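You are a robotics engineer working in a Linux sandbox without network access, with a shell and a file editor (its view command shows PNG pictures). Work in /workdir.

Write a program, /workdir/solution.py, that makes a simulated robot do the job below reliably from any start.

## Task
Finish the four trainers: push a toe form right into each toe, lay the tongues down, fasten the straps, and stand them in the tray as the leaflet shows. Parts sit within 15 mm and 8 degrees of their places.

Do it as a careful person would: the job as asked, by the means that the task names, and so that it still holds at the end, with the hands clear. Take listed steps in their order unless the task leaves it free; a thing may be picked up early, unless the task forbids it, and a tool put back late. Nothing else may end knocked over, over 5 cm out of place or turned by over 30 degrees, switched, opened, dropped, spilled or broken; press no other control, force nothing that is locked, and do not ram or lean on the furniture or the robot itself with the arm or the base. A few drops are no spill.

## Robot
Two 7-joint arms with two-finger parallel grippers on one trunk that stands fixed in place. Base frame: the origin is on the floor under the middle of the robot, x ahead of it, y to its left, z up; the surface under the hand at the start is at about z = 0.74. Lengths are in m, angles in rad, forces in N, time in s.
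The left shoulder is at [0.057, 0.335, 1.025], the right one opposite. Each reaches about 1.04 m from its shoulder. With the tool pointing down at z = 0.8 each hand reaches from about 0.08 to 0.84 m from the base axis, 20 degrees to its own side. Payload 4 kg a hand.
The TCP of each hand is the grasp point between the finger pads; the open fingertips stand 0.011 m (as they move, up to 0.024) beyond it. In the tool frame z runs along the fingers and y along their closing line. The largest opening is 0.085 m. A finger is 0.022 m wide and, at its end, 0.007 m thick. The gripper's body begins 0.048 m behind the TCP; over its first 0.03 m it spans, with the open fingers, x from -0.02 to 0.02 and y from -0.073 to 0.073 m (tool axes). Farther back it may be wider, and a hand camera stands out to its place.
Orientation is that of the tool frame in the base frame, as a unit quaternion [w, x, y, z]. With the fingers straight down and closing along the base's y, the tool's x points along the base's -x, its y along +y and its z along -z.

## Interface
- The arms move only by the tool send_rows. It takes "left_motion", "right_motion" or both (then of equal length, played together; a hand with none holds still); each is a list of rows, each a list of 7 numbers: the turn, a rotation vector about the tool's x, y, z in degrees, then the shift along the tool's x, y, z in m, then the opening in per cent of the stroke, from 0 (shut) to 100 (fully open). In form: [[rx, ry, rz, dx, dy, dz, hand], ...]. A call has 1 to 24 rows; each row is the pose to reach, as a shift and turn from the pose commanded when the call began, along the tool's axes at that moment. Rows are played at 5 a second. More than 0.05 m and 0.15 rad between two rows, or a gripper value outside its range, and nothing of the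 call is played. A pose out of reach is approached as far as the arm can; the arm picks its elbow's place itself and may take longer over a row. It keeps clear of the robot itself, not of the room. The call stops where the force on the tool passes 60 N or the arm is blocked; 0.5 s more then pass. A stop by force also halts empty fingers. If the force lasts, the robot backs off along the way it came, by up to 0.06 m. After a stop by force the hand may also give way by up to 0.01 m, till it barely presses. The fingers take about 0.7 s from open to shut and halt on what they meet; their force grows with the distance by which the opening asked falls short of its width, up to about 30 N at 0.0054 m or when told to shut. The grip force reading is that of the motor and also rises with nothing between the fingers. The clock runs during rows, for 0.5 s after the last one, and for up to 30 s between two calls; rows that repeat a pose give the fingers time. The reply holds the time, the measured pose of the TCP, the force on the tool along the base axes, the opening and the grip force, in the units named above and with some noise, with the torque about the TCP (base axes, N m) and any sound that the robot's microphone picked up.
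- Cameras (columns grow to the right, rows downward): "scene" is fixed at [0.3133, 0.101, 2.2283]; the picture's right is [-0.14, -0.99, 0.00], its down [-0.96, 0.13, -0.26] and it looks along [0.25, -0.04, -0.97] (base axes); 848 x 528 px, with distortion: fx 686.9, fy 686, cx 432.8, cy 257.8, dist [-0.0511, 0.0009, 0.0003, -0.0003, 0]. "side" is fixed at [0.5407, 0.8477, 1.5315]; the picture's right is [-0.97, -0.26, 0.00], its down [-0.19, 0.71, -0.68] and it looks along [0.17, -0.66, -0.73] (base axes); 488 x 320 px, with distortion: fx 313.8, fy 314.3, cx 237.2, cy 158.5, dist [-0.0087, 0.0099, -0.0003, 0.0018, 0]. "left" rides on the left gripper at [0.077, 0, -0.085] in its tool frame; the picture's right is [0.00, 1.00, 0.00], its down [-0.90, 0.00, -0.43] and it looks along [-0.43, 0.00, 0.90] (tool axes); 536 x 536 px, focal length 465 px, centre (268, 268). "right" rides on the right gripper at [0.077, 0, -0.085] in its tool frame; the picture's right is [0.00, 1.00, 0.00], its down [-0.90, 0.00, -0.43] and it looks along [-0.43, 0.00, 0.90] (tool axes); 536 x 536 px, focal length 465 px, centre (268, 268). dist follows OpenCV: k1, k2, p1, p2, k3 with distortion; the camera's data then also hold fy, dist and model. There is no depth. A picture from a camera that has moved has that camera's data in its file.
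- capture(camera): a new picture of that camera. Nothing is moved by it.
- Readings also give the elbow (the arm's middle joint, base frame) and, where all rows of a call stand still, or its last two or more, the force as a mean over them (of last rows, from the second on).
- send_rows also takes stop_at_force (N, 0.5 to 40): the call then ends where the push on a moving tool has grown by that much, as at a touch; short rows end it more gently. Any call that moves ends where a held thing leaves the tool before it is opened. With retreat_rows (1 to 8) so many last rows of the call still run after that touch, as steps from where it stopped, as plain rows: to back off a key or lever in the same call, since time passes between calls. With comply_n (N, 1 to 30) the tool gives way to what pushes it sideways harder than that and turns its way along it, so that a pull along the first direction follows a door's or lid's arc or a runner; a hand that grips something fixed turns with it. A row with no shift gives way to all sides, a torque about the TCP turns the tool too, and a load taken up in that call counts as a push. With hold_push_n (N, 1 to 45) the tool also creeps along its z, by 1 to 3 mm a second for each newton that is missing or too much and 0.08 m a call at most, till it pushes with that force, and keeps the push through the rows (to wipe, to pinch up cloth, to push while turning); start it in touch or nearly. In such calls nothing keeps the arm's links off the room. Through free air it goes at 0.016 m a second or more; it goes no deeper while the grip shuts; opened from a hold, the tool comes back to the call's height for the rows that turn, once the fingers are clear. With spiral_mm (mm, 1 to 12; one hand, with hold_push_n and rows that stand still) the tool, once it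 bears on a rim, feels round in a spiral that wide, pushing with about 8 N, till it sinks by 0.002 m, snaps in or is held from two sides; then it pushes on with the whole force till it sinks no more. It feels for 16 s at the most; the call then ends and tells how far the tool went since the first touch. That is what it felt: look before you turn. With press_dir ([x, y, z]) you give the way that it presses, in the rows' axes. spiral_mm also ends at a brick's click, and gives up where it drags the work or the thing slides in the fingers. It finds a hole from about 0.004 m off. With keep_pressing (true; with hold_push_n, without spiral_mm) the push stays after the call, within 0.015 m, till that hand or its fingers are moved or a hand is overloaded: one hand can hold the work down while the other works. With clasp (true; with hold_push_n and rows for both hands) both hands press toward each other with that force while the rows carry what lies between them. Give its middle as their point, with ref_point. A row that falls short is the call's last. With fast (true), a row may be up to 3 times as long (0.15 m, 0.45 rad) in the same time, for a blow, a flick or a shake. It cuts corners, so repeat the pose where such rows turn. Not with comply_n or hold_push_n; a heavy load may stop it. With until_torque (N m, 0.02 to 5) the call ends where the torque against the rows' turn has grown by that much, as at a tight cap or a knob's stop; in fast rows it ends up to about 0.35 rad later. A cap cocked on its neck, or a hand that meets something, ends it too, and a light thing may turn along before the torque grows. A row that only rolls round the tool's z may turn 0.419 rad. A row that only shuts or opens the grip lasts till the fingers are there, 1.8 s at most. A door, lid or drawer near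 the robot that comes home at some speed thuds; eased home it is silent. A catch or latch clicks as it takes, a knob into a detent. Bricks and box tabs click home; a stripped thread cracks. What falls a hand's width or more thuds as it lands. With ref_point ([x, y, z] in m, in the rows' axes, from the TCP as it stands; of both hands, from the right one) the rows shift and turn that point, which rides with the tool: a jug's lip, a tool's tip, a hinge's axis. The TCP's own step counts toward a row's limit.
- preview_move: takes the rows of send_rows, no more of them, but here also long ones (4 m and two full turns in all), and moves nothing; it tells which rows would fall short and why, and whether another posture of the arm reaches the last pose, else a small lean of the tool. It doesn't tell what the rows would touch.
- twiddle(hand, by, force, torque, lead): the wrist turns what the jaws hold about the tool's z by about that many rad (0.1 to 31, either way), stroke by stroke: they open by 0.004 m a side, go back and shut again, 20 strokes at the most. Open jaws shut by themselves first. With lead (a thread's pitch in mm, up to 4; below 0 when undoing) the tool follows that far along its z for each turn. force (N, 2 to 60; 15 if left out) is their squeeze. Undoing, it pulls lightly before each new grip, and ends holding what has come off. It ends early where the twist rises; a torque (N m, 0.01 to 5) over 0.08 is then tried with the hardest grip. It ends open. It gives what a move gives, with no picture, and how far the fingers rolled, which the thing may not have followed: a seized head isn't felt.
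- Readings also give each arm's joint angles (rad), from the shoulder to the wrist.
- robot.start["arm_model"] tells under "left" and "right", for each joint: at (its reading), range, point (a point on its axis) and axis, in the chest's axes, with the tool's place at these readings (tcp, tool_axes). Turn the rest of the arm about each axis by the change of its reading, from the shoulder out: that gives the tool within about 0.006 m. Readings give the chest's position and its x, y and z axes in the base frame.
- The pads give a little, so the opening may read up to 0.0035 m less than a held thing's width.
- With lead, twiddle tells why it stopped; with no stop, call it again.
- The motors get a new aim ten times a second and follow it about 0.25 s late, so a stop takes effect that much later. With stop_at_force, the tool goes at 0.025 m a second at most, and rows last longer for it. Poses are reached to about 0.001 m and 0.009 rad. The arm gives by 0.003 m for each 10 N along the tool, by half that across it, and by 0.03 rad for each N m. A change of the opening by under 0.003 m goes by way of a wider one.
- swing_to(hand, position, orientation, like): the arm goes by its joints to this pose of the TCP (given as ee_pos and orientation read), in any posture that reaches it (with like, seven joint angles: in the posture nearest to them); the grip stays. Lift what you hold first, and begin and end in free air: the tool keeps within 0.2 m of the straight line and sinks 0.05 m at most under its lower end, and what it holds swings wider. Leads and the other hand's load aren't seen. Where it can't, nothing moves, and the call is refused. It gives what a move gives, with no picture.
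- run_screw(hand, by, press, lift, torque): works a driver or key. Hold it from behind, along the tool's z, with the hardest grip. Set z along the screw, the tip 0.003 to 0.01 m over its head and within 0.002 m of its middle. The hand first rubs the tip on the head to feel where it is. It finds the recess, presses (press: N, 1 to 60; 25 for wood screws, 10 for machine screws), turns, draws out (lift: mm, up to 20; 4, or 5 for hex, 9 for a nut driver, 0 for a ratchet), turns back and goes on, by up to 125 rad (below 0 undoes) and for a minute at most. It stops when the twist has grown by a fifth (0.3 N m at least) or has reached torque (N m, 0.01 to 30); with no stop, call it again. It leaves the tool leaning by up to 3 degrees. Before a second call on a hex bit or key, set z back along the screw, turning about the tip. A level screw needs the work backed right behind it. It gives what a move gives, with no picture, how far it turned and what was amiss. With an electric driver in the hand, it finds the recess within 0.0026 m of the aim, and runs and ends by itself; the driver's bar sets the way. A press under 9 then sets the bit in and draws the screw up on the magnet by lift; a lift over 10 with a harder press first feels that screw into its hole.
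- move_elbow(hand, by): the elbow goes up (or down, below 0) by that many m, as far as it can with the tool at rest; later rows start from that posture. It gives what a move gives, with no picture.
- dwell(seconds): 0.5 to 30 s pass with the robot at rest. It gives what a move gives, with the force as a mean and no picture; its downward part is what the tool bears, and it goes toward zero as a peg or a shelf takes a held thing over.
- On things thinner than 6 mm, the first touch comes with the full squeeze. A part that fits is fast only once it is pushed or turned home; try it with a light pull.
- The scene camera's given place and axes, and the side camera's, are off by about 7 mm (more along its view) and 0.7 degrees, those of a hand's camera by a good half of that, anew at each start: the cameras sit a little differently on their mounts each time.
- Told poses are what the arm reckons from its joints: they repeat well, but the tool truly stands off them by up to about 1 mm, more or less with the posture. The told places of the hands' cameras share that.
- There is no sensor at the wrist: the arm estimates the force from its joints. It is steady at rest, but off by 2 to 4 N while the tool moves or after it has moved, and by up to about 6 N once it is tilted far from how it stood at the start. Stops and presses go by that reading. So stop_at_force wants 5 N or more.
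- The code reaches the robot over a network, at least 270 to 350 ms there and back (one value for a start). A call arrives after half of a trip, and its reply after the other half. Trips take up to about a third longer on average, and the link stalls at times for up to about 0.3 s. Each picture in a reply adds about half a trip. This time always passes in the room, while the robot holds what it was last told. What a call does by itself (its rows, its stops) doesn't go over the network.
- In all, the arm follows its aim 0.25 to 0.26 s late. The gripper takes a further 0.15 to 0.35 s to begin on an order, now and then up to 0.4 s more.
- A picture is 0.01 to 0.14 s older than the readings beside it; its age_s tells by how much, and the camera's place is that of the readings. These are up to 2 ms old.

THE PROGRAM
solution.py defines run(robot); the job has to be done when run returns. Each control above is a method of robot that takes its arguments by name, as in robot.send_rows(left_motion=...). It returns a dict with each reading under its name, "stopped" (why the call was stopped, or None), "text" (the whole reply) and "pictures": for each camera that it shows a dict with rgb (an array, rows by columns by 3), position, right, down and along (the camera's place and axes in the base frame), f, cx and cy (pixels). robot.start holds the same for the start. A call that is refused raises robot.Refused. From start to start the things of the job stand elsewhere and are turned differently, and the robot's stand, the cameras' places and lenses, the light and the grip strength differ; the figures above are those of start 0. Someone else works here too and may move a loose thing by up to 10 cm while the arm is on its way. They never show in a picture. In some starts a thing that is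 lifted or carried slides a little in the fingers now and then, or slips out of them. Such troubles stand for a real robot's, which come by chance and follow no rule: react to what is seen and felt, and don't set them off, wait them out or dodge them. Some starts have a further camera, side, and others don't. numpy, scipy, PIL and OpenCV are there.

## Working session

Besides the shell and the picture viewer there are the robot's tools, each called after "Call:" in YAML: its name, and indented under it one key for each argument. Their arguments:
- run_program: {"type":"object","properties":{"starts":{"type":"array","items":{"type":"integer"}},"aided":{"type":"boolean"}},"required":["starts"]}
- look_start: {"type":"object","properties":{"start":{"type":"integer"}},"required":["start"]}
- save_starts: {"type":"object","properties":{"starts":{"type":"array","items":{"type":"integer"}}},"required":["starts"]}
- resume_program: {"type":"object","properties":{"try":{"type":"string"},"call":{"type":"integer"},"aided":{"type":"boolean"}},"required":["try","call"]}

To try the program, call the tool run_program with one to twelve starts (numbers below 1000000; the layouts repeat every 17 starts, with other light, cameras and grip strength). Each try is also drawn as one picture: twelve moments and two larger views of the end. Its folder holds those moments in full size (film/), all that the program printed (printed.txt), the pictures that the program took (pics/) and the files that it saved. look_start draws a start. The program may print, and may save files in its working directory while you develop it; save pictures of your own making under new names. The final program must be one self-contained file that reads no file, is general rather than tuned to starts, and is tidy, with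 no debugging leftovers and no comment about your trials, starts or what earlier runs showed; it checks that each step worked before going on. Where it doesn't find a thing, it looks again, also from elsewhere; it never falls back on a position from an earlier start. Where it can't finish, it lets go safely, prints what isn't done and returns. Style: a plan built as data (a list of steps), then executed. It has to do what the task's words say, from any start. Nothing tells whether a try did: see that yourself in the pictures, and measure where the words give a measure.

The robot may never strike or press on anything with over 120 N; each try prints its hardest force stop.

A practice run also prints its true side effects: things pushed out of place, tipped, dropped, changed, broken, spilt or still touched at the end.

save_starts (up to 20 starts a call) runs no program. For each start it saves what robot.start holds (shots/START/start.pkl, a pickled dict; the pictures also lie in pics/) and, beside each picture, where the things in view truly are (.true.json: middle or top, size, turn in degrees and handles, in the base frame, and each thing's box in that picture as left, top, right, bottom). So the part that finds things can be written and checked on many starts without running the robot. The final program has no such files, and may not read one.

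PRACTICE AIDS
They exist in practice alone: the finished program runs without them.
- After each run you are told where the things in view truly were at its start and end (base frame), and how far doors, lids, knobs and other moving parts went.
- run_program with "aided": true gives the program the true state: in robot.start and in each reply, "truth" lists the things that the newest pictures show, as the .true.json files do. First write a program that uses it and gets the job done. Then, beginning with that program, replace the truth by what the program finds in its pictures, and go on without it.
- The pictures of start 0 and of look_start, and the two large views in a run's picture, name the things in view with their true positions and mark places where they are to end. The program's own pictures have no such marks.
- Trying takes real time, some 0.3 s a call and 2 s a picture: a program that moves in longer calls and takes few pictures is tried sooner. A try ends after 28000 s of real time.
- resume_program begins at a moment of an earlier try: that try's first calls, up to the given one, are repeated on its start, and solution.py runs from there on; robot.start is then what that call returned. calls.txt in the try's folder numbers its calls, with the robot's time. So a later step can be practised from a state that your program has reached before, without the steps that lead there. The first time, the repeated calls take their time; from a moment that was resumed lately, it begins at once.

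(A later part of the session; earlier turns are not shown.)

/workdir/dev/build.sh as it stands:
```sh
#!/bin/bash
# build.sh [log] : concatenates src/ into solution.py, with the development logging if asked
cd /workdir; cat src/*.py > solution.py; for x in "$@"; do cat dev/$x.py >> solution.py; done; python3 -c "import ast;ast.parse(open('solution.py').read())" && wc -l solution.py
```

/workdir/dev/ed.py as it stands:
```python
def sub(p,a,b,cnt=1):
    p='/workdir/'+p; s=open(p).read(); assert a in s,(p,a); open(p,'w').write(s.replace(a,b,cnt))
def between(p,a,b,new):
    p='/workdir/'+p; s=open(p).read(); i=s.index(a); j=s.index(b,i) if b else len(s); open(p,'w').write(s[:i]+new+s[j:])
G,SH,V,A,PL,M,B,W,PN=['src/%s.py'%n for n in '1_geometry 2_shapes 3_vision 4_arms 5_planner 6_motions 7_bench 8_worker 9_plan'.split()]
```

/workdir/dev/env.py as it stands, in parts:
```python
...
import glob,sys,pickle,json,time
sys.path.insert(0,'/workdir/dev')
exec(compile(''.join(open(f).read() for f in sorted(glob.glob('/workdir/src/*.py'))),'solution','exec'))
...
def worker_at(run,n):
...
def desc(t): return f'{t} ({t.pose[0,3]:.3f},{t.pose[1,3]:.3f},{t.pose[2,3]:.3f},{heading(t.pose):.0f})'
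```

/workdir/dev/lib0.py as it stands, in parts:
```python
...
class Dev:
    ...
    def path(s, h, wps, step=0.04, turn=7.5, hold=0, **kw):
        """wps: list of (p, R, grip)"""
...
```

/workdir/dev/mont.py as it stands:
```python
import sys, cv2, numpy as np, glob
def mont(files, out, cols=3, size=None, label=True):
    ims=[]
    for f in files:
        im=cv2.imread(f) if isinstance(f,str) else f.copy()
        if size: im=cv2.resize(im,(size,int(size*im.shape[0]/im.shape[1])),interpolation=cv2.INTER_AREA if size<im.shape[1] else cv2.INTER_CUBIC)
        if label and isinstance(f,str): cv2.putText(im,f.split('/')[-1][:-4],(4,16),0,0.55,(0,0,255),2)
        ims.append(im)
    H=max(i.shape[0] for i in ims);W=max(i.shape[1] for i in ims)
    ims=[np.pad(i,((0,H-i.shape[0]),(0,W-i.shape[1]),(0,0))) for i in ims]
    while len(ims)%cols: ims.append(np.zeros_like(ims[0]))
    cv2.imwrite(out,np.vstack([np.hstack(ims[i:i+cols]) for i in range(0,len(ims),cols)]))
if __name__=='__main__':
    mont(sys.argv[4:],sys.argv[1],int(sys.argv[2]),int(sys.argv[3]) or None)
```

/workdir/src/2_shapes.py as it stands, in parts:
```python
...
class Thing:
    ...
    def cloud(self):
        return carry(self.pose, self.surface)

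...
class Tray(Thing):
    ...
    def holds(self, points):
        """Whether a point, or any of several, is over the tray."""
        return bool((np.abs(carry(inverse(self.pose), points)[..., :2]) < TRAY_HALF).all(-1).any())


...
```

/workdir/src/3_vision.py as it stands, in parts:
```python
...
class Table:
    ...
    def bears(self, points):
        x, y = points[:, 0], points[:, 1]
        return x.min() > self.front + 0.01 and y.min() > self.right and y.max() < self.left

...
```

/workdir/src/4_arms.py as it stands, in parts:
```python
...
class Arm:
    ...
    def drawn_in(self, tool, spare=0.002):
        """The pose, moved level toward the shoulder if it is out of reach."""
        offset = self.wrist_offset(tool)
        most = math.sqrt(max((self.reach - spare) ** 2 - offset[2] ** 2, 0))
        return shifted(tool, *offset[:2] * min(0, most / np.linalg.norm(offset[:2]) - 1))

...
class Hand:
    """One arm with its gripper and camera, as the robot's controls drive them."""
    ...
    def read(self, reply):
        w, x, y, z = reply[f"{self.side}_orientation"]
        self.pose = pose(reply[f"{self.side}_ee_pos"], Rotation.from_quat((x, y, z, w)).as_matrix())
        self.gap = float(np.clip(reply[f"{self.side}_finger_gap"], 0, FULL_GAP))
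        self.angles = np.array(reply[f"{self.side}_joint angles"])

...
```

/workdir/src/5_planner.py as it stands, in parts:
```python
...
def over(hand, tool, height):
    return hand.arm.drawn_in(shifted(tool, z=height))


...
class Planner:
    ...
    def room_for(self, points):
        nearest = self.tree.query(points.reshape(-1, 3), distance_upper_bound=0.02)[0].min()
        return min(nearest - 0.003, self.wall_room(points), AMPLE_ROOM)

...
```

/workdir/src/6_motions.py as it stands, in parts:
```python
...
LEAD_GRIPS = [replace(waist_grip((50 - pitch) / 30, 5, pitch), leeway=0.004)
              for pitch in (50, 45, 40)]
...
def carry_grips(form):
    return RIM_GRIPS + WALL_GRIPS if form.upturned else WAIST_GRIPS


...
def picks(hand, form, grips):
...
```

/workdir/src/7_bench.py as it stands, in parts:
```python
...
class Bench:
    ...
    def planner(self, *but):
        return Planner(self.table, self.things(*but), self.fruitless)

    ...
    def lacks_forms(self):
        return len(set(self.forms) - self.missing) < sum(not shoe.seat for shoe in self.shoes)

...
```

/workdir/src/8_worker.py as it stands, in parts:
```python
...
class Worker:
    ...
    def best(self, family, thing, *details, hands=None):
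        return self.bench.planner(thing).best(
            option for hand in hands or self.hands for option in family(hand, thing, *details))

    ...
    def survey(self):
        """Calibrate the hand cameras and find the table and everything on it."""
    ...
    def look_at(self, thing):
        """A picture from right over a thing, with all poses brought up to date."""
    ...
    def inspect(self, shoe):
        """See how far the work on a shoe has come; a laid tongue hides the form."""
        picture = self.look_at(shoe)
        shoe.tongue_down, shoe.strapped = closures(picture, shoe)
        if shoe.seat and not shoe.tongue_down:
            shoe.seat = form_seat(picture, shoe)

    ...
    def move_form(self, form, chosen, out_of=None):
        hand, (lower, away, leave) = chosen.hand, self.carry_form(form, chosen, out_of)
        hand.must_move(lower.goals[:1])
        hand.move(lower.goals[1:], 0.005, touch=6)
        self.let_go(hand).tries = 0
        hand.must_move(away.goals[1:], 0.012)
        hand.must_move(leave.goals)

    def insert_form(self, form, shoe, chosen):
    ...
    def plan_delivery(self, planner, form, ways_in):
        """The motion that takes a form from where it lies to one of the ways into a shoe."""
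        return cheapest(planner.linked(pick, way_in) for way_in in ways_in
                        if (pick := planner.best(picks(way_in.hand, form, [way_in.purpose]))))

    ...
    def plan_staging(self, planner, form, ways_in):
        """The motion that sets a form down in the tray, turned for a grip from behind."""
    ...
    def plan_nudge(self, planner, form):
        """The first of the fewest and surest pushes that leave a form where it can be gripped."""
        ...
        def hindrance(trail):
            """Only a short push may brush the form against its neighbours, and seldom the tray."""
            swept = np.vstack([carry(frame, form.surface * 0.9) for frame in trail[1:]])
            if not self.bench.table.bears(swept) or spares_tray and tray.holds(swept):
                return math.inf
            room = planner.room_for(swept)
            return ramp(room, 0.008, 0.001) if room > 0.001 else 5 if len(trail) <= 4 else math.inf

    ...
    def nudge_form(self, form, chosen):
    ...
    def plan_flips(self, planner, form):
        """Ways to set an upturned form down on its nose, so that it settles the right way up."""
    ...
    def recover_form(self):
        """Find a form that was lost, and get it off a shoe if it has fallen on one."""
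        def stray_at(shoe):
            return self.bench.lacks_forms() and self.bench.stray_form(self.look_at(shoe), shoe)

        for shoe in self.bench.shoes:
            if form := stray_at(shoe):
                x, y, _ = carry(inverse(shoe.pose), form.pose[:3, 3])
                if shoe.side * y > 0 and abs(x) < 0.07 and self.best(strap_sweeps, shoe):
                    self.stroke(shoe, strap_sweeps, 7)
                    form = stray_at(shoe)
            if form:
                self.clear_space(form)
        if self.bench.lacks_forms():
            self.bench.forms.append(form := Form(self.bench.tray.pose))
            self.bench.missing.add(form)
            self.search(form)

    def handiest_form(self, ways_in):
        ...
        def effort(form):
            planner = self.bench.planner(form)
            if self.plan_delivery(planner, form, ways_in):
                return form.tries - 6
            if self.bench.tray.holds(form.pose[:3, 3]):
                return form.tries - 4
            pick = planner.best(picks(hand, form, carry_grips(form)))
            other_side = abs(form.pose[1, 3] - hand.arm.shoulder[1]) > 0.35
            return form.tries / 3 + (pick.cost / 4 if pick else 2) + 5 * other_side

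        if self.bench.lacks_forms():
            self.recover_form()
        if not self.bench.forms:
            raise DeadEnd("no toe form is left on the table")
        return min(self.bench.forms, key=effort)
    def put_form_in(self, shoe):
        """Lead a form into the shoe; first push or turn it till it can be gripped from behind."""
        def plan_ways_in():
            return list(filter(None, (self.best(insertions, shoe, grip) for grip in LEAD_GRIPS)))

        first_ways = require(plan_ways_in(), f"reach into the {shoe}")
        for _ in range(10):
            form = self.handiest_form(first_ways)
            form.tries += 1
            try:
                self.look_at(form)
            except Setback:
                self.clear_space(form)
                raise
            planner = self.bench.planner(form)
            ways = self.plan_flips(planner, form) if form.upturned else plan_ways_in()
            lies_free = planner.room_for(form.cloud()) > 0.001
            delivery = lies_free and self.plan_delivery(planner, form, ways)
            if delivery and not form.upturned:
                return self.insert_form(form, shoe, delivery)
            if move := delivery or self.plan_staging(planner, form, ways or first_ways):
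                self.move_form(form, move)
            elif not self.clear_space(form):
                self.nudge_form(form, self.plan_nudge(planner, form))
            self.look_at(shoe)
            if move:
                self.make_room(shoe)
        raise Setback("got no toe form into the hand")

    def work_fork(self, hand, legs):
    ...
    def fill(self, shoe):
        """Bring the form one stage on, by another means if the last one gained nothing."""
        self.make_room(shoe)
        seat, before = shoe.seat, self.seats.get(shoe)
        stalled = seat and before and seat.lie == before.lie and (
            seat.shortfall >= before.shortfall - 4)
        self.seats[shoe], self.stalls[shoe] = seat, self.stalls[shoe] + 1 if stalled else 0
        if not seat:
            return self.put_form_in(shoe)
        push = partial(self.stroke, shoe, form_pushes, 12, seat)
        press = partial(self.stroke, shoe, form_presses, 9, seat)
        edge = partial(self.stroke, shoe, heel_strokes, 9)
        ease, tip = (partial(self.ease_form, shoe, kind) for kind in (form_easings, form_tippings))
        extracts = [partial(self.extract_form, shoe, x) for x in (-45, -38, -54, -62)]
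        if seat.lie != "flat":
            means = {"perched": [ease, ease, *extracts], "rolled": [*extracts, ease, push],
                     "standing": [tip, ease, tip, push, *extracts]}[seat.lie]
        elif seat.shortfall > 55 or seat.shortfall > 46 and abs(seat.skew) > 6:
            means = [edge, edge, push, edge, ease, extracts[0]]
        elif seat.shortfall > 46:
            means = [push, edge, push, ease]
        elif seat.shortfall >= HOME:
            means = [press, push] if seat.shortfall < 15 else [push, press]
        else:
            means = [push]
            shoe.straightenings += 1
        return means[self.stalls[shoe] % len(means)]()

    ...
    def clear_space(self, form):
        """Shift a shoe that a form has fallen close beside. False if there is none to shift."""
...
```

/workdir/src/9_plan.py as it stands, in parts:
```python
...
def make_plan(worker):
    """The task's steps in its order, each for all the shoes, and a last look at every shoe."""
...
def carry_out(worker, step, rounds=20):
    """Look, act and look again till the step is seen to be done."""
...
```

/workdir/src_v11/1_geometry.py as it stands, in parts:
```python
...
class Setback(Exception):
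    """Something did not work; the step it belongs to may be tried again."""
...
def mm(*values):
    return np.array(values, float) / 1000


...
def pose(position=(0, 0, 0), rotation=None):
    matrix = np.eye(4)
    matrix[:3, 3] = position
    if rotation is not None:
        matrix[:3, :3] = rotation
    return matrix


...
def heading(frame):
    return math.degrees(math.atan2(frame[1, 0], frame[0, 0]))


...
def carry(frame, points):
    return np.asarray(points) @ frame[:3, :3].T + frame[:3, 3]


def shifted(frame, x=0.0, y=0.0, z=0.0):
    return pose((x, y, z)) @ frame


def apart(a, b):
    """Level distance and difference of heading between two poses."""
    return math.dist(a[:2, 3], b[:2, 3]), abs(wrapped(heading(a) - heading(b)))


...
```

```bash
cd /workdir/dev && cat > /tmp/e.py <<'EOF'
import sys; sys.path.insert(0,'/workdir/dev')
from ed import *
between(W,'            ways = self.plan_flips(planner, form) if','            self.look_at(shoe)\n            if move:','''            ways = self.plan_flips(planner, form) if form.upturned else plan_ways_in()
            move = None
            if form.tries < 6 or form.tries % 3:  # else it resists the grips and gets a push
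                lies_free = planner.room_for(form.cloud()) > 0.001
                move = lies_free and self.plan_delivery(planner, form, ways)
                if move and not form.upturned:
                    self.insert_form(form, shoe, move)
                    return
                move = move or self.plan_staging(planner, form, ways or first_ways)
            if move:
                self.move_form(form, move)
            elif not self.clear_space(form):
                self.nudge_form(form, self.plan_nudge(planner, form))
''')
sub(W,'''            return self.put_form_in(shoe)
''','''            self.put_form_in(shoe)
            return
''')
sub(W,'        return means[self.stalls','        means[self.stalls')
EOF
python3 /tmp/e.py; cat > q1.py <<'EOF'
from env import *
def dm(m):
    if not m: return None
    R=m.legs[1].goals[-1]; g=m.purpose[0] if isinstance(m.purpose,tuple) else m.purpose
    return f'{m.hand.side} cost {m.cost:.1f} at {R[:3,3]} yaw {heading(R):.0f} tilt {math.degrees(math.acos(-R[2,2])):.0f} '+(f'w{g.width}' if isinstance(g,Grip) else f'-> {g[:2,3]} {heading(g):.0f}')
for n in (124,150,194,230,284,336):
    W,B,d=worker_at('038_start134',n); shoe=[s for s in B.shoes if str(s)=='blue right trainer'][0]
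    ways_in=list(filter(None,(W.best(insertions,shoe,g) for g in LEAD_GRIPS)))
    for f in B.forms:
        if f.pose[1,3]<-0.1: continue
        t=time.time(); P=B.planner(f); ways=W.plan_flips(P,f) if f.upturned else ways_in
        st=W.plan_staging(P,f,ways)
        print(n,desc(f),f.upturned,'staging',dm(st),'nudge',st or dm(W.plan_nudge(P,f)) if not st else '',round(time.time()-t,1))
    print('   handiest',desc(W.handiest_form(ways_in)) if not B.lacks_forms() else '')
EOF
python3 q1.py
cat > x8.py <<'EOF'


# ================= experiment: forms let fall on or beside other forms, or on the tray's rim =================
import random as _rd
def _run(spy):
    W = Worker(spy); B = W.bench; W.survey(); rng = _rd.Random(int(1e6 * B.tray.pose[0, 3])); budget = {'left': 1, 'right': 1}
    must = Hand.must_move
    def must_move(hand, goals, step=0.03, touch=None):
        if step == 0.041 and isinstance(hand.load, Form) and budget[hand.side] and not hand.load.upturned and hand.grip.width != 0.03 and B.forms:
            F = hand.asked_pose @ hand.load.pose
            other = min(B.forms, key=lambda f: apart(f.pose, F)[0])
            if apart(other.pose, F)[0] < 0.3:
                to = carry(other.pose, mm(rng.uniform(-20, 20), rng.choice((1, -1)) * rng.uniform(22, 38), 0)) - F[:3, 3]
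                up = over(hand, hand.asked_pose, rng.uniform(0.07, 0.11))
                must(hand, goals[:2] + [up, hand.arm.drawn_in(shifted(up, *to[:2]))], 0.02); budget[hand.side] -= 1
                hand.read(spy.send_rows(**{hand.side + '_motion': [[0] * 6 + [70]] * 6})); hand.asked_pose = hand.pose; hand.asked_gap = 0.062
                print('INJECTED', [(t['centre'], t['tilt']) for t in spy.truth if t['name'] == 'toe form' and math.dist(t['centre'][:2], hand.pose[:2, 3]) < 0.2])
                raise Setback('released on purpose')
        return must(hand, goals, step, touch)
    Hand.must_move = must_move
    for n, step in enumerate(make_plan(W)[:4]):
        if not carry_out(W, step): print('not done', step.words)
EOF
./build.sh log x8
```

```text
124 form (0.868,0.389,0.740,-8) True staging left cost 13.9 at [0.847 0.368 0.78 ] yaw -16 tilt 15 w0.004 nudge  3.7
124 form (0.846,0.432,0.740,-170) False staging None nudge left cost 1.8 at [0.923 0.451 0.784] yaw -18 tilt 32 -> [0.817 0.427] -170 10.2
   handiest 
150 form (0.865,0.395,0.740,-164) True staging left cost 18.6 at [0.872 0.37  0.78 ] yaw 24 tilt 30 w0.004 nudge  4.5
150 form (0.847,0.440,0.740,-167) False staging None nudge left cost 1.9 at [0.922 0.463 0.784] yaw -17 tilt 32 -> [0.818 0.434] -167 9.4
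   handiest 
194 form (0.859,0.366,0.740,-166) True staging left cost 18.4 at [0.866 0.341 0.78 ] yaw 22 tilt 30 w0.004 nudge  4.2
194 form (0.854,0.413,0.740,-168) False staging None nudge left cost 1.5 at [0.927 0.43  0.784] yaw 6 tilt 32 -> [0.824 0.406] -168 13.1
   handiest 
230 form (0.578,0.141,0.745,7) False staging None nudge left cost 1.7 at [0.578 0.096 0.775] yaw -20 tilt 14 -> [0.575 0.171] 7 3.9
230 form (0.560,0.185,0.745,27) True staging right cost 13.4 at [0.538 0.201 0.783] yaw 35 tilt 0 w0.004 nudge  4.3
   handiest 
284 form (0.572,0.166,0.745,24) True staging right cost 11.7 at [0.551 0.183 0.783] yaw 32 tilt 0 w0.004 nudge  4.2
284 form (0.585,0.122,0.745,21) False staging None nudge left cost 3.6 at [0.549 0.074 0.789] yaw -47 tilt 14 -> [0.584 0.14 ] 3 7.6
   handiest 
336 form (0.572,0.161,0.745,20) True staging right cost 11.9 at [0.552 0.179 0.783] yaw 28 tilt 0 w0.004 nudge  4.0
336 form (0.584,0.116,0.745,20) False staging None nudge left cost 9.5 at [0.652 0.145 0.775] yaw -47 tilt 14 -> [0.556 0.106] 20 6.8
   handiest 
2472 solution.py
```

```bash
cd /workdir/dev && cat > /tmp/e.py <<'EOF'
import sys; sys.path.insert(0,'/workdir/dev')
from ed import *
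between(W,'            if self.bench.tray.holds(form.pose[:3, 3]):\n                return form.tries - 4','        if self.bench.lacks_forms():\n            self.recover_form()','''            pick = planner.best(picks(hand, form, carry_grips(form)))
            awkwardness = pick.cost / 4 if pick else 2
            if self.bench.tray.holds(form.pose[:3, 3]):
                return form.tries + awkwardness - 5
            other_side = abs(form.pose[1, 3] - hand.arm.shoulder[1]) > 0.35
            return form.tries / 3 + awkwardness + 5 * other_side

''')
sub(W,'''            if not self.bench.table.bears(swept) or spares_tray and tray.holds(swept):
''','''            if (not self.bench.table.bears(swept) or spares_tray and tray.holds(swept)
                    or any(apart(other.pose, trail[-1])[0] < 0.04
                           for other in self.bench.forms if other is not form)):
''')
EOF
python3 /tmp/e.py; ./build.sh log x8
```

```text
2475 solution.py
```

Call:
run_program:
  starts: [149,150,151,153,157,158]
  aided: true

```text
start 149: the program ran to its end; ended at 1164 s after 474 calls; force stops 0; side effects: none; picture: runs/039_start149/film.png
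truly, at the start (base frame, m): pair tray middle [0.725, 0.08, 0.752], turned -90.0 degrees; blue left trainer middle [0.712, 0.368, 0.793], turned -85.0 degrees; toe form middle [0.913, 0.513, 0.76], turned 111.0 degrees; blue right trainer middle [0.678, 0.518, 0.793], turned -84.0 degrees; toe form middle [0.885, 0.363, 0.76], turned 179.0 degrees; green left trainer middle [0.672, -0.335, 0.793], turned -90.0 degrees; toe form middle [0.978, -0.208, 0.76], turned 92.0 degrees; green right trainer middle [0.698, -0.218, 0.793], turned -92.0 degrees; toe form middle [0.879, -0.364, 0.76], turned 155.0 degrees; blue left strap end middle [0.721, 0.291, 0.88], turned to 68.8 degrees (shut 0.0, open 70.0); green right strap end middle [0.704, -0.141, 0.88], turned to 68.8 degrees (shut 0.0, open 70.0); green right inner collar middle [0.664, -0.188, 0.812], turned to -0.0 degrees (shut 0.0, open 28.0); blue left inner collar middle [0.68, 0.338, 0.812], turned to -0.0 degrees (shut 0.0, open 28.0); green right outer collar middle [0.662, -0.245, 0.812], turned to -0.0 degrees (shut 0.0, open 28.0); blue left strap middle [0.719, 0.309, 0.824], turned to 86.0 degrees (shut 0.0, open 88.0); green left outer collar middle [0.638, -0.306, 0.812], turned to -0.0 degrees (shut 0.0, open 28.0)
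truly, at the end (base frame, m): pair tray middle [0.725, 0.079, 0.752], turned -90.0 degrees; blue left trainer middle [0.705, 0.355, 0.793], turned -94.0 degrees; toe form middle [0.756, 0.349, 0.783], turned -92.0 degrees; blue right trainer middle [0.688, 0.519, 0.793], turned -85.0 degrees; toe form middle [0.74, 0.526, 0.783], turned -85.0 degrees; green left trainer middle [0.684, -0.335, 0.793], turned -90.0 degrees; toe form middle [0.736, -0.336, 0.783], turned -89.0 degrees; green right trainer middle [0.714, -0.219, 0.793], turned -93.0 degrees; toe form middle [0.765, -0.219, 0.783], turned -96.0 degrees; green left strap end middle [0.688, -0.413, 0.879], turned to 69.4 degrees (shut 0.0, open 70.0); green left tongue middle [0.709, -0.334, 0.845], turned to 61.2 degrees (shut 0.0, open 75.0); green left inner collar middle [0.65, -0.362, 0.812], turned to -0.0 degrees (shut 0.0, open 28.0); green left outer collar middle [0.65, -0.305, 0.812], turned to -0.0 degrees (shut 0.0, open 28.0); green left strap middle [0.687, -0.394, 0.824], turned to 86.7 degrees (shut 0.0, open 88.0); green right outer collar middle [0.678, -0.246, 0.812], turned to -0.0 degrees (shut 0.0, open 28.0); green right tongue middle [0.739, -0.221, 0.845], turned to 61.0 degrees (shut 0.0, open 75.0)
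truly, parts that move: blue left strap end turns from 0 (shut) to 70 (open) degrees: 68.8 at the start, 68.8 to 70 on the way, 70 at the end; green right strap end turns from 0 (shut) to 70 (open) degrees: 68.8 at the start, 68.8 to 69.5 on the way, 69.5 at the end; green right inner collar turns from 0 (shut) to 28 (open) degrees: -0 at the start, -0 to 12.7 on the way, -0 at the end; blue left inner collar turns from 0 (shut) to 28 (open) degrees: -0 at the start, -0 to 12.5 on the way, -0 at the end; green right outer collar turns from 0 (shut) to 28 (open) degrees: -0 at the start, -0 to 10.7 on the way, -0 at the end; blue left strap turns from 0 (shut) to 88 (open) degrees: 86 at the start, 86 to 87.5 on the way, 87.5 at the end; green left outer collar turns from 0 (shut) to 28 (open) degrees: -0 at the start, -0 to 11.8 on the way, -0 at the end; blue left outer collar turns from 0 (shut) to 28 (open) degrees: -0 at the start, -0 to 10.1 on the way, -0 at the end
 cpu 105

start 150: the program ran to its end; ended at 1159 s after 469 calls; force stops 0; side effects: none; picture: runs/039_start150/film.png
truly, at the start (base frame, m): pair tray middle [0.65, 0.07, 0.752], turned -93.0 degrees; blue left trainer middle [0.66, 0.375, 0.793], turned -90.0 degrees; toe form middle [0.937, 0.512, 0.76], turned 48.0 degrees; blue right trainer middle [0.665, 0.537, 0.793], turned -80.0 degrees; toe form middle [0.831, 0.364, 0.76], turned -178.0 degrees; green left trainer middle [0.664, -0.379, 0.793], turned -60.0 degrees; toe form middle [0.846, -0.124, 0.76], turned -3.0 degrees; green right trainer middle [0.651, -0.21, 0.793], turned -92.0 degrees; toe form middle [0.849, -0.333, 0.76], turned -11.0 degrees; blue left strap end middle [0.664, 0.298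, 0.88], turned to 68.8 degrees (shut 0.0, open 70.0); green right strap end middle [0.657, -0.133, 0.88], turned to 68.8 degrees (shut 0.0, open 70.0); blue left inner collar middle [0.626, 0.347, 0.812], turned to -0.0 degrees (shut 0.0, open 28.0); blue left strap middle [0.663, 0.315, 0.824], turned to 86.0 degrees (shut 0.0, open 88.0); green right inner collar middle [0.617, -0.181, 0.812], turned to -0.0 degrees (shut 0.0, open 28.0); blue left tongue middle [0.684, 0.376, 0.845], turned to 60.0 degrees (shut 0.0, open 75.0); blue left outer collar middle [0.625, 0.404, 0.812], turned to -0.0 degrees (shut 0.0, open 28.0)
truly, at the end (base frame, m): pair tray middle [0.65, 0.07, 0.752], turned -93.0 degrees; blue left trainer middle [0.676, 0.375, 0.793], turned -90.0 degrees; toe form middle [0.708, 0.547, 0.783], turned -82.0 degrees; blue right trainer middle [0.659, 0.538, 0.793], turned -80.0 degrees; toe form middle [0.728, 0.374, 0.783], turned -89.0 degrees; green left trainer middle [0.679, -0.346, 0.793], turned -74.0 degrees; toe form middle [0.74, -0.213, 0.783], turned -96.0 degrees; green right trainer middle [0.69, -0.212, 0.793], turned -93.0 degrees; toe form middle [0.728, -0.333, 0.783], turned -72.0 degrees; green right strap end middle [0.697, -0.134, 0.879], turned to 69.7 degrees (shut 0.0, open 70.0); green right tongue middle [0.715, -0.214, 0.845], turned to 61.6 degrees (shut 0.0, open 75.0); green right outer collar middle [0.654, -0.24, 0.812], turned to -0.0 degrees (shut 0.0, open 28.0); green right inner collar middle [0.656, -0.183, 0.812], turned to -0.0 degrees (shut 0.0, open 28.0); green right strap middle [0.696, -0.153, 0.824], turned to 87.1 degrees (shut 0.0, open 88.0); green left outer collar middle [0.637, -0.327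, 0.812], turned to -0.0 degrees (shut 0.0, open 28.0); green left tongue middle [0.702, -0.338, 0.845], turned to 61.2 degrees (shut 0.0, open 75.0)
truly, parts that move: blue left strap end turns from 0 (shut) to 70 (open) degrees: 68.8 at the start, 68.8 to 69.1 on the way, 69.1 at the end; green right strap end turns from 0 (shut) to 70 (open) degrees: 68.8 at the start, 68.8 to 69.7 on the way, 69.7 at the end; blue left inner collar turns from 0 (shut) to 28 (open) degrees: -0 at the start, -0 to 13.2 on the way, -0 at the end; blue left strap turns from 0 (shut) to 88 (open) degrees: 86 at the start, 86 to 86.4 on the way, 86.4 at the end; green right inner collar turns from 0 (shut) to 28 (open) degrees: -0 at the start, -0 to 12.8 on the way, -0 at the end; blue left tongue turns from 0 (shut) to 75 (open) degrees: 60 at the start, 60 to 61.8 on the way, 61.8 at the end; blue left outer collar turns from 0 (shut) to 28 (open) degrees: -0 at the start, -0 to 10.1 on the way, -0 at the end; blue right outer collar turns from 0 (shut) to 28 (open) degrees: -0 at the start, -0 to 10.6 on the way, -0 at the end
; cpu 81

start 151: the program ran to its end; ended at 1299 s after 553 calls; force stops 0; side effects: none; picture: runs/039_start151/film.png
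truly, at the start (base frame, m): pair tray middle [0.635, 0.075, 0.752], turned 87.0 degrees; blue left trainer middle [0.652, 0.367, 0.793], turned -84.0 degrees; toe form middle [0.965, 0.516, 0.76], turned 110.0 degrees; blue right trainer middle [0.641, 0.495, 0.793], turned -92.0 degrees; toe form middle [0.915, 0.379, 0.76], turned 84.0 degrees; green left trainer middle [0.638, -0.4, 0.793], turned -90.0 degrees; toe form middle [0.901, -0.209, 0.76], turned -125.0 degrees; green right trainer middle [0.652, -0.216, 0.793], turned -96.0 degrees; toe form middle [0.903, -0.379, 0.76], turned -138.0 degrees; blue left strap end middle [0.663, 0.29, 0.88], turned to 68.8 degrees (shut 0.0, open 70.0); blue left inner collar middle [0.62, 0.335, 0.812], turned to -0.0 degrees (shut 0.0, open 28.0); blue left outer collar middle [0.614, 0.392, 0.812], turned to -0.0 degrees (shut 0.0, open 28.0); blue left tongue middle [0.676, 0.37, 0.845], turned to 60.0 degrees (shut 0.0, open 75.0); blue left strap middle [0.661, 0.308, 0.824], turned to 86.0 degrees (shut 0.0, open 88.0); blue right outer collar middle [0.605, 0.467, 0.812], turned to -0.0 degrees (shut 0.0, open 28.0); blue right tongue middle [0.664, 0.494, 0.845], turned to 60.0 degrees (shut 0.0, open 75.0)
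truly, at the end (base frame, m): pair tray middle [0.635, 0.075, 0.752], turned 87.0 degrees; blue left trainer middle [0.666, 0.369, 0.793], turned -84.0 degrees; toe form middle [0.717, 0.373, 0.783], turned -83.0 degrees; blue right trainer middle [0.662, 0.494, 0.793], turned -92.0 degrees; toe form middle [0.718, -0.221, 0.783], turned -98.0 degrees; green left trainer middle [0.656, -0.369, 0.793], turned -91.0 degrees; toe form middle [0.707, -0.371, 0.783], turned -90.0 degrees; green right trainer middle [0.667, -0.216, 0.793], turned -97.0 degrees; toe form middle [0.713, 0.494, 0.783], turned -94.0 degrees; green right strap end middle [0.68, -0.139, 0.879], turned to 69.3 degrees (shut 0.0, open 70.0); green right tongue middle [0.691, -0.22, 0.845], turned to 60.9 degrees (shut 0.0, open 75.0); green right outer collar middle [0.629, -0.24, 0.812], turned to -0.0 degrees (shut 0.0, open 28.0); green right inner collar middle [0.636, -0.184, 0.812], turned to -0.0 degrees (shut 0.0, open 28.0); green right strap middle [0.677, -0.157, 0.824], turned to 86.6 degrees (shut 0.0, open 88.0); green left outer collar middle [0.622, -0.339, 0.812], turned to -0.0 degrees (shut 0.0, open 28.0); green left tongue middle [0.682, -0.369, 0.845], turned to 63.7 degrees (shut 0.0, open 75.0)
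truly, parts that move: blue left strap end turns from 0 (shut) to 70 (open) degrees: 68.8 at the start, 68.8 to 69.2 on the way, 69.2 at the end; blue left inner collar turns from 0 (shut) to 28 (open) degrees: -0 at the start, -0 to 10.6 on the way, -0 at the end; blue left outer collar turns from 0 (shut) to 28 (open) degrees: -0 at the start, -0 to 10.1 on the way, -0 at the end; blue left tongue turns from 0 (shut) to 75 (open) degrees: 60 at the start, 60 to 61.8 on the way, 61.7 at the end; blue left strap turns from 0 (shut) to 88 (open) degrees: 86 at the start, 86 to 86.5 on the way, 86.5 at the end; blue right outer collar turns from 0 (shut) to 28 (open) degrees: -0 at the start, -0 to 10.5 on the way, -0 at the end; blue right tongue turns from 0 (shut) to 75 (open) degrees: 60 at the start, 60 to 61.4 on the way, 61.3 at the end; green left outer collar turns from 0 (shut) to 28 (open) degrees: -0 at the start, -0 to 10.6 on the way, -0 at the end
; cpu 98

start 153: the program ran to its end; ended at 1201 s after 500 calls; force stops 0; side effects: none; picture: runs/039_start153/film.png
truly, at the start (base frame, m): pair tray middle [0.652, 0.069, 0.752], turned -90.0 degrees; blue left trainer middle [0.635, 0.392, 0.793], turned -86.0 degrees; toe form middle [0.886, 0.482, 0.76], turned -112.0 degrees; blue right trainer middle [0.674, 0.538, 0.793], turned -93.0 degrees; toe form middle [0.879, 0.346, 0.76], turned 72.0 degrees; green left trainer middle [0.643, -0.373, 0.793], turned -89.0 degrees; toe form middle [0.835, -0.153, 0.76], turned -2.0 degrees; green right trainer middle [0.665, -0.233, 0.793], turned -90.0 degrees; toe form middle [0.904, -0.32, 0.76], turned 4.0 degrees; green right strap end middle [0.668, -0.156, 0.88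], turned to 68.8 degrees (shut 0.0, open 70.0); green right inner collar middle [0.63, -0.205, 0.812], turned to -0.0 degrees (shut 0.0, open 28.0); green right strap middle [0.668, -0.174, 0.824], turned to 86.0 degrees (shut 0.0, open 88.0); green right tongue middle [0.689, -0.234, 0.845], turned to 60.0 degrees (shut 0.0, open 75.0); green right outer collar middle [0.63, -0.262, 0.812], turned to -0.0 degrees (shut 0.0, open 28.0); blue left strap end middle [0.643, 0.315, 0.88], turned to 68.8 degrees (shut 0.0, open 70.0); green left outer collar middle [0.608, -0.344, 0.812], turned to -0.0 degrees (shut 0.0, open 28.0)
truly, at the end (base frame, m): pair tray middle [0.623, 0.074, 0.752], turned -97.0 degrees; blue left trainer middle [0.646, 0.393, 0.793], turned -86.0 degrees; toe form middle [0.697, 0.395, 0.783], turned -84.0 degrees; blue right trainer middle [0.664, 0.54, 0.793], turned -93.0 degrees; toe form middle [0.714, 0.536, 0.783], turned -94.0 degrees; green left trainer middle [0.655, -0.372, 0.793], turned -89.0 degrees; toe form middle [0.716, -0.263, 0.783], turned -95.0 degrees; green right trainer middle [0.665, -0.261, 0.793], turned -94.0 degrees; toe form middle [0.706, -0.371, 0.783], turned -88.0 degrees; green right strap end middle [0.673, -0.182, 0.879], turned to 69.7 degrees (shut 0.0, open 70.0); green right tongue middle [0.693, -0.263, 0.845], turned to 66.1 degrees (shut 0.0, open 75.0); green right outer collar middle [0.629, -0.288, 0.812], turned to -0.0 degrees (shut 0.0, open 28.0); green right inner collar middle [0.632, -0.231, 0.812], turned to -0.0 degrees (shut 0.0, open 28.0); green right strap middle [0.672, -0.201, 0.824], turned to 87.2 degrees (shut 0.0, open 88.0); green left outer collar middle [0.62, -0.343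, 0.812], turned to -0.0 degrees (shut 0.0, open 28.0); green left tongue middle [0.681, -0.37, 0.845], turned to 62.6 degrees (shut 0.0, open 75.0)
truly, parts that move: green right strap end turns from 0 (shut) to 70 (open) degrees: 68.8 at the start, 68.8 to 69.7 on the way, 69.7 at the end; green right inner collar turns from 0 (shut) to 28 (open) degrees: -0 at the start, -0 to 12.1 on the way, -0 at the end; green right strap turns from 0 (shut) to 88 (open) degrees: 86 at the start, 86 to 87.2 on the way, 87.2 at the end; green right tongue turns from 0 (shut) to 75 (open) degrees: 60 at the start, 59.9 to 66.1 on the way, 66.1 at the end; green right outer collar turns from 0 (shut) to 28 (open) degrees: -0 at the start, -0 to 11.3 on the way, -0 at the end; blue left strap end turns from 0 (shut) to 70 (open) degrees: 68.8 at the start, 68.8 to 69.6 on the way, 69.6 at the end; green left outer collar turns from 0 (shut) to 28 (open) degrees: -0 at the start, -0 to 11 on the way, -0 at the end; blue left strap turns from 0 (shut) to 88 (open) degrees: 86 at the start, 86 to 87 on the way, 87 at the end
; cpu 80

start 157: the program ran to its end; ended at 1504 s after 615 calls; force stops 0; side effects: none; picture: runs/039_start157/film.png
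truly, at the start (base frame, m): pair tray middle [0.692, 0.079, 0.752], turned -89.0 degrees; blue left trainer middle [0.701, 0.37, 0.793], turned -88.0 degrees; toe form middle [0.997, 0.506, 0.76], turned -60.0 degrees; blue right trainer middle [0.686, 0.579, 0.793], turned -35.0 degrees; toe form middle [0.877, 0.318, 0.76], turned 177.0 degrees; green left trainer middle [0.719, -0.329, 0.793], turned -88.0 degrees; toe form middle [0.889, -0.221, 0.76], turned -4.0 degrees; green right trainer middle [0.692, -0.217, 0.793], turned -88.0 degrees; toe form middle [0.937, -0.387, 0.76], turned 119.0 degrees; green right strap end middle [0.693, -0.14, 0.88], turned to 68.8 degrees (shut 0.0, open 70.0); green right inner collar middle [0.657, -0.19, 0.812], turned to -0.0 degrees (shut 0.0, open 28.0); green right strap middle [0.693, -0.157, 0.824], turned to 86.0 degrees (shut 0.0, open 88.0); green right outer collar middle [0.659, -0.247, 0.812], turned to -0.0 degrees (shut 0.0, open 28.0); green right tongue middle [0.716, -0.217, 0.845], turned to 60.0 degrees (shut 0.0, open 75.0); blue left strap end middle [0.707, 0.293, 0.88], turned to 68.8 degrees (shut 0.0, open 70.0); blue left inner collar middle [0.668, 0.341, 0.812], turned to -0.0 degrees (shut 0.0, open 28.0)
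truly, at the end (base frame, m): pair tray middle [0.691, 0.079, 0.752], turned -89.0 degrees; blue left trainer middle [0.719, 0.371, 0.793], turned -89.0 degrees; toe form middle [0.77, 0.37, 0.783], turned -88.0 degrees; blue right trainer middle [0.697, 0.594, 0.793], turned -36.0 degrees; toe form middle [0.725, 0.637, 0.783], turned -38.0 degrees; green left trainer middle [0.734, -0.328, 0.793], turned -88.0 degrees; toe form middle [0.785, -0.327, 0.783], turned -87.0 degrees; green right trainer middle [0.695, -0.215, 0.793], turned -87.0 degrees; toe form middle [0.746, -0.211, 0.783], turned -89.0 degrees; blue left strap end middle [0.723, 0.293, 0.879], turned to 69.3 degrees (shut 0.0, open 70.0); blue left tongue middle [0.744, 0.372, 0.845], turned to 62.3 degrees (shut 0.0, open 75.0); blue left outer collar middle [0.683, 0.399, 0.812], turned to -0.0 degrees (shut 0.0, open 28.0); blue left inner collar middle [0.685, 0.342, 0.812], turned to -0.0 degrees (shut 0.0, open 28.0); blue left strap middle [0.723, 0.311, 0.824], turned to 86.6 degrees (shut 0.0, open 88.0); blue right outer collar middle [0.701, 0.549, 0.812], turned to -0.0 degrees (shut 0.0, open 28.0); blue right inner collar middle [0.654, 0.582, 0.812], turned to -0.0 degrees (shut 0.0, open 28.0)
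truly, parts that move: green right strap end turns from 0 (shut) to 70 (open) degrees: 68.8 at the start, 68.8 to 70 on the way, 70 at the end; green right inner collar turns from 0 (shut) to 28 (open) degrees: -0 at the start, -0 to 12.3 on the way, -0 at the end; green right strap turns from 0 (shut) to 88 (open) degrees: 86 at the start, 86 to 87.4 on the way, 87.4 at the end; green right outer collar turns from 0 (shut) to 28 (open) degrees: -0 at the start, -0 to 10.7 on the way, -0 at the end; green right tongue turns from 0 (shut) to 75 (open) degrees: 60 at the start, 59.9 to 60.9 on the way, 60.9 at the end; blue left strap end turns from 0 (shut) to 70 (open) degrees: 68.8 at the start, 68.8 to 69.3 on the way, 69.3 at the end; blue left inner collar turns from 0 (shut) to 28 (open) degrees: -0 at the start, -0 to 11.1 on the way, -0 at the end; blue left strap turns from 0 (shut) to 88 (open) degrees: 86 at the start, 86 to 86.6 on the way, 86.6 at the end
 cpu 125

start 158: the program ran to its end; ended at 1236 s after 544 calls; force stops 0; side effects: none; picture: runs/039_start158/film.png
truly, at the start (base frame, m): pair tray middle [0.714, 0.081, 0.752], turned -89.0 degrees; blue left trainer middle [0.696, 0.362, 0.793], turned -86.0 degrees; toe form middle [0.977, 0.515, 0.76], turned -78.0 degrees; blue right trainer middle [0.679, 0.487, 0.793], turned -91.0 degrees; toe form middle [0.892, 0.302, 0.76], turned -179.0 degrees; green left trainer middle [0.697, -0.377, 0.793], turned -111.0 degrees; toe form middle [0.879, -0.202, 0.76], turned -4.0 degrees; green right trainer middle [0.688, -0.221, 0.793], turned -96.0 degrees; toe form middle [0.914, -0.356, 0.76], turned 147.0 degrees; blue left strap end middle [0.704, 0.286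, 0.88], turned to 68.8 degrees (shut 0.0, open 70.0); blue left inner collar middle [0.663, 0.332, 0.812], turned to -0.0 degrees (shut 0.0, open 28.0); blue left strap middle [0.703, 0.303, 0.824], turned to 86.0 degrees (shut 0.0, open 88.0); blue left outer collar middle [0.659, 0.389, 0.812], turned to -0.0 degrees (shut 0.0, open 28.0); green right strap end middle [0.7, -0.144, 0.88], turned to 68.8 degrees (shut 0.0, open 70.0); blue left tongue middle [0.719, 0.365, 0.845], turned to 60.0 degrees (shut 0.0, open 75.0); green right inner collar middle [0.657, -0.189, 0.812], turned to -0.0 degrees (shut 0.0, open 28.0)
truly, at the end (base frame, m): pair tray middle [0.714, 0.08, 0.752], turned -89.0 degrees; blue left trainer middle [0.714, 0.363, 0.793], turned -85.0 degrees; toe form middle [0.752, 0.487, 0.783], turned -94.0 degrees; blue right trainer middle [0.701, 0.487, 0.793], turned -92.0 degrees; toe form middle [0.765, 0.366, 0.783], turned -84.0 degrees; green left trainer middle [0.71, -0.382, 0.793], turned -110.0 degrees; toe form middle [0.758, -0.4, 0.783], turned -109.0 degrees; green right trainer middle [0.706, -0.224, 0.793], turned -96.0 degrees; toe form middle [0.758, -0.228, 0.783], turned -97.0 degrees; blue left strap end middle [0.724, 0.285, 0.879], turned to 69.3 degrees (shut 0.0, open 70.0); blue left tongue middle [0.739, 0.366, 0.845], turned to 62.5 degrees (shut 0.0, open 75.0); blue left outer collar middle [0.677, 0.389, 0.812], turned to -0.0 degrees (shut 0.0, open 28.0); blue left inner collar middle [0.682, 0.332, 0.812], turned to -0.0 degrees (shut 0.0, open 28.0); blue left strap middle [0.722, 0.304, 0.824], turned to 86.6 degrees (shut 0.0, open 88.0); blue right outer collar middle [0.666, 0.459, 0.812], turned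 to -0.0 degrees (shut 0.0, open 28.0); blue right tongue middle [0.726, 0.486, 0.845], turned to 61.9 degrees (shut 0.0, open 75.0)
truly, parts that move: blue left strap end turns from 0 (shut) to 70 (open) degrees: 68.8 at the start, 68.8 to 69.3 on the way, 69.3 at the end; blue left inner collar turns from 0 (shut) to 28 (open) degrees: -0 at the start, -0 to 13.1 on the way, -0 at the end; blue left strap turns from 0 (shut) to 88 (open) degrees: 86 at the start, 86 to 86.6 on the way, 86.6 at the end; blue left outer collar turns from 0 (shut) to 28 (open) degrees: -0 at the start, -0 to 10 on the way, -0 at the end; green right strap end turns from 0 (shut) to 70 (open) degrees: 68.8 at the start, 68.8 to 69.3 on the way, 69.3 at the end; blue left tongue turns from 0 (shut) to 75 (open) degrees: 60 at the start, 60 to 62.5 on the way, 62.5 at the end; green right inner collar turns from 0 (shut) to 28 (open) degrees: -0 at the start, -0 to 11.3 on the way, -0 at the end; blue right outer collar turns from 0 (shut) to 28 (open) degrees: -0 at the start, -0 to 10.8 on the way, -0 at the end
 cpu 105
```

```bash
cd /workdir; python3 dev/s.py 039 | sed -E 's/(\.[0-9])[0-9]+/\1/g; s/ \([-0-9,]+ t[0-9]+ y(-?[0-9]+)\)s(-?[0-9]+)\/[-0-9.]+/ \2y\1/g; s/ LEFT#[0-9]+//g; s/ ~//g' | cut -c1-200; grep -h INJECTED runs/039*/printed.txt | cut -c1-150; echo; grep -h "carry_form" runs/039*/detail.txt | grep -E " g([0-9]|1[0-9])\." | cut -c1-150 | head -20
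```

```text
== 149 
  #27 I:br D 
     INJ76,0,882,368,76,0 ?f 
  #45 I:br N...x4 [noway get at a toe form] 
  #93 I:br N t N D P 50y0 U 29y1 U 0y0 
  #190 I:gr ?f D 
     INJ751,169,878,-364,76,0 ?f 
  #210 I:gr N D D P 59y-2 H 27y-9 U 3y-3 
  #307 I:bl D P 48y-2 U 27y-1 U 2y2 
  #374 I:gl N N D P 49y0 U 22y0 U 1y1 
  END 474 calls 1163.7 s; cpu 105
== 150 
  #27 I:br D 
     INJ76,0,879,456,751,169 ?f 
  #45 I:br N D D P 53y-2 U 39y-4 U 38y-4 S 8y-2 S 2y-2 Mgl 
  #183 I:gl N t N D thud#220 
     INJ76,0,821,-121,76,0 ?f 
  #228 I:gl D P 68y3 H 30y10 U 1y2 
  #295 I:bl N D D P 51y0 U 25y1 U 1y1 
  #399 I:gr N P 70y-4 H 37y-10 U 2y-6 U 2y-3 
  END 469 calls 1157.9 s; cpu 81
== 151 Mgl t 
  #41 I:gl P 
     INJ76,0,829,-287,751,169 ?f 
  #59 I:gl N P 47y0 U 25y0 U 2y1 
  #123 I:br D 
     INJ76,0,942,468,772,28 ?f 
  #153 I:br ?f...x3 = ?f...x4 [form unseen] 
  #247 I:br N D D P 45y1 U 25y0 U 1y-2 
  #356 I:bl = ?f ?f D D P 53y0 U 21y0 U 1y1 
  #464 I:gr D D P 51y0 U 26y1 U 2y-1 
  END 553 calls 1298.4 s; cpu 98
== 153 
  #27 I:br P 
     INJ751,169,883,35,76,0 ?f 
  #45 I:br D P 46y-1 U 41y-2 U 38y-2 S 9y-1 S 2y-1 
  #138 I:gl N N D 
     INJ76,0,752,-097,778,14 ?f 
  #188 I:gl D P 48y0 U 33y6 U 3y1 
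  #258 I:bl N...x3 D P 47y-1 U 33y0 U 2y2 
  #368 I:gr N Mgr N Mgr t N P 65y-3 H 31y-10 U 2y-1 
  END 500 calls 1200.2 s; cpu 80
== 157 
  #27 I:br D 
     INJ751,169,874,322,76,0 ?f 
  #45 I:br N N D D P 54y0 U 25y-1 U 0y-2 
  #157 I:gl N D 
     INJ76,0,859,-223,774,40 ?f 
  #217 I:gl ?f ?f [lost sight of form] ?f 
  #231 I:gl ?f ?f [lost sight of form] ?f 
  #245 I:gl N D [right hand nohold] ?f 
  #275 I:gl D P [right hand was stopped on its way] ?f 
  #311 I:gl D P 53y0 U 26y2 U 3y1 
  #381 I:gr D t [fingers came down on something] 
  #393 I:gr D t D D P 53y-1 U 29y0 U 3y-2 
  #502 I:bl N N D t D P 52y1 U 26y0 U 1y1 
  END 615 calls 1503.3 s; cpu 125
== 158 
  #28 I:gl N D sen:the right forearm leant on something, up#51 sen:the right forearm leant on something, up#52 
     INJ768,8,914,-356,76,0 sen:the right forearm leant on something, up#53 sen:the right forearm leant on something, up#54 sen:the right forearm leant on something, up#55 ?f sen:hardest press of base
  #60 I:gl swi:hardest press of base, trunk or arm so f#61 D sen:hardest press of base, trunk or arm so f#63 swi:hardest press of base, trunk or arm so f#64 sen:hardest press of base, trunk or arm so 
  #70 I:gl swi:hardest press of base, trunk or arm so f#71 D sen:hardest press of base, trunk or arm so f#73 swi:hardest press of base, trunk or arm so f#74 sen:hardest press of base, trunk or arm so 
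  #138 I:br swi:hardest press of base, trunk or arm so f#139 P sen:hardest press of base, trunk or arm so f#141 swi:hardest press of base, trunk or arm so f#142 sen:hardest press of base, trunk or arm
     INJ789,23,892,303,76,0 sen:hardest press of base, trunk or arm so f#149 sen:hardest press of base, trunk or arm so f#150 sen:hardest press of base, trunk or arm so f#151 ?f sen:hardest press of b
  #156 I:br swi:hardest press of base, trunk or arm so f#157 swi:hardest press of base, trunk or arm so f#159 swi:hardest press of base, trunk or arm so f#161 swi:hardest press of base, trunk or arm s
  #223 I:br swi:hardest press of base, trunk or arm so f#224 ?f swi:hardest press of base, trunk or arm so f#226 swi:hardest press of base, trunk or arm so f#228 swi:hardest press of base, trunk or ar
  #257 I:br swi:hardest press of base, trunk or arm so f#258 N sen:hardest press of base, trunk or arm so f#260 sen:hardest press of base, trunk or arm so f#261 swi:hardest press of base, trunk or arm
  #269 I:br swi:hardest press of base, trunk or arm so f#270 N sen:hardest press of base, trunk or arm so f#272 sen:hardest press of base, trunk or arm so f#273 swi:hardest press of base, trunk or arm
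  #281 I:br swi:hardest press of base, trunk or arm so f#282 N sen:hardest press of base, trunk or arm so f#284 sen:hardest press of base, trunk or arm so f#285 swi:hardest press of base, trunk or arm
  #301 I:br swi:hardest press of base, trunk or arm so f#302 N sen:hardest press of base, trunk or arm so f#304 sen:hardest press of base, trunk or arm so f#305 swi:hardest press of base, trunk or arm
  #382 I:gr swi:hardest press of base, trunk or arm so f#383 N sen:hardest press of base, trunk or arm so f#385 sen:hardest press of base, trunk or arm so f#386 swi:hardest press of base, trunk or arm
  #462 I:bl swi:hardest press of base, trunk or arm so f#463 D sen:hardest press of base, trunk or arm so f#465 swi:hardest press of base, trunk or arm so f#466 sen:hardest press of base, trunk or arm
  END 544 calls 1235.5 s; cpu 105
INJECTED [([0.939, 0.323, 0.76], 0), ([0.882, 0.368, 0.76], 0)]
INJECTED [([0.984, -0.43, 0.751], 169), ([0.878, -0.364, 0.76], 0)]
INJECTED [([0.937, 0.512, 0.76], 0), ([0.879, 0.456, 0.751], 169)]
INJECTED [([0.884, -0.139, 0.76], 0), ([0.821, -0.121, 0.76], 0)]
INJECTED [([0.903, -0.208, 0.76], 0), ([0.829, -0.287, 0.751], 169)]
INJECTED [([0.965, 0.518, 0.76], 0), ([0.942, 0.468, 0.772], 28)]
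INJECTED [([0.869, 0.202, 0.751], 169), ([0.883, 0.35, 0.76], 0)]
INJECTED [([0.817, -0.146, 0.76], 0), ([0.752, -0.097, 0.778], 14)]
INJECTED [([0.923, 0.234, 0.751], 169), ([0.874, 0.322, 0.76], 0)]
INJECTED [([0.893, -0.221, 0.76], 0), ([0.859, -0.223, 0.774], 40)]
INJECTED [([0.839, -0.3, 0.768], 8), ([0.914, -0.356, 0.76], 0)]
INJECTED [([0.851, 0.319, 0.789], 23), ([0.892, 0.303, 0.76], 0)]

#402 t986 carry_form:1874 r [ 0.812 -0.163  0.783] g5.7 F[2.1, -0.2, 4.5] | green right trainer (0.691,-0.217,1) err(10.8,-0.9,-2.8) z0.740 tilt0 T/S 
#403 t990 carry_form:1878 r [0.681 0.05  0.811] g5.2 F[0.0, -1.9, 1.0] inhand [  1.  -7. -11.] dtilt 154 dyaw 175
#539 t1323 carry_form:1874 l [0.892 0.249 0.788] g3.1 F[2.7, 3.3, 5.1]
#540 t1328 carry_form:1878 l [0.624 0.154 0.811] g2.9 F[0.7, 0.1, 0.1] inhand [  2.   3. -15.] dtilt 163 dyaw 177
```

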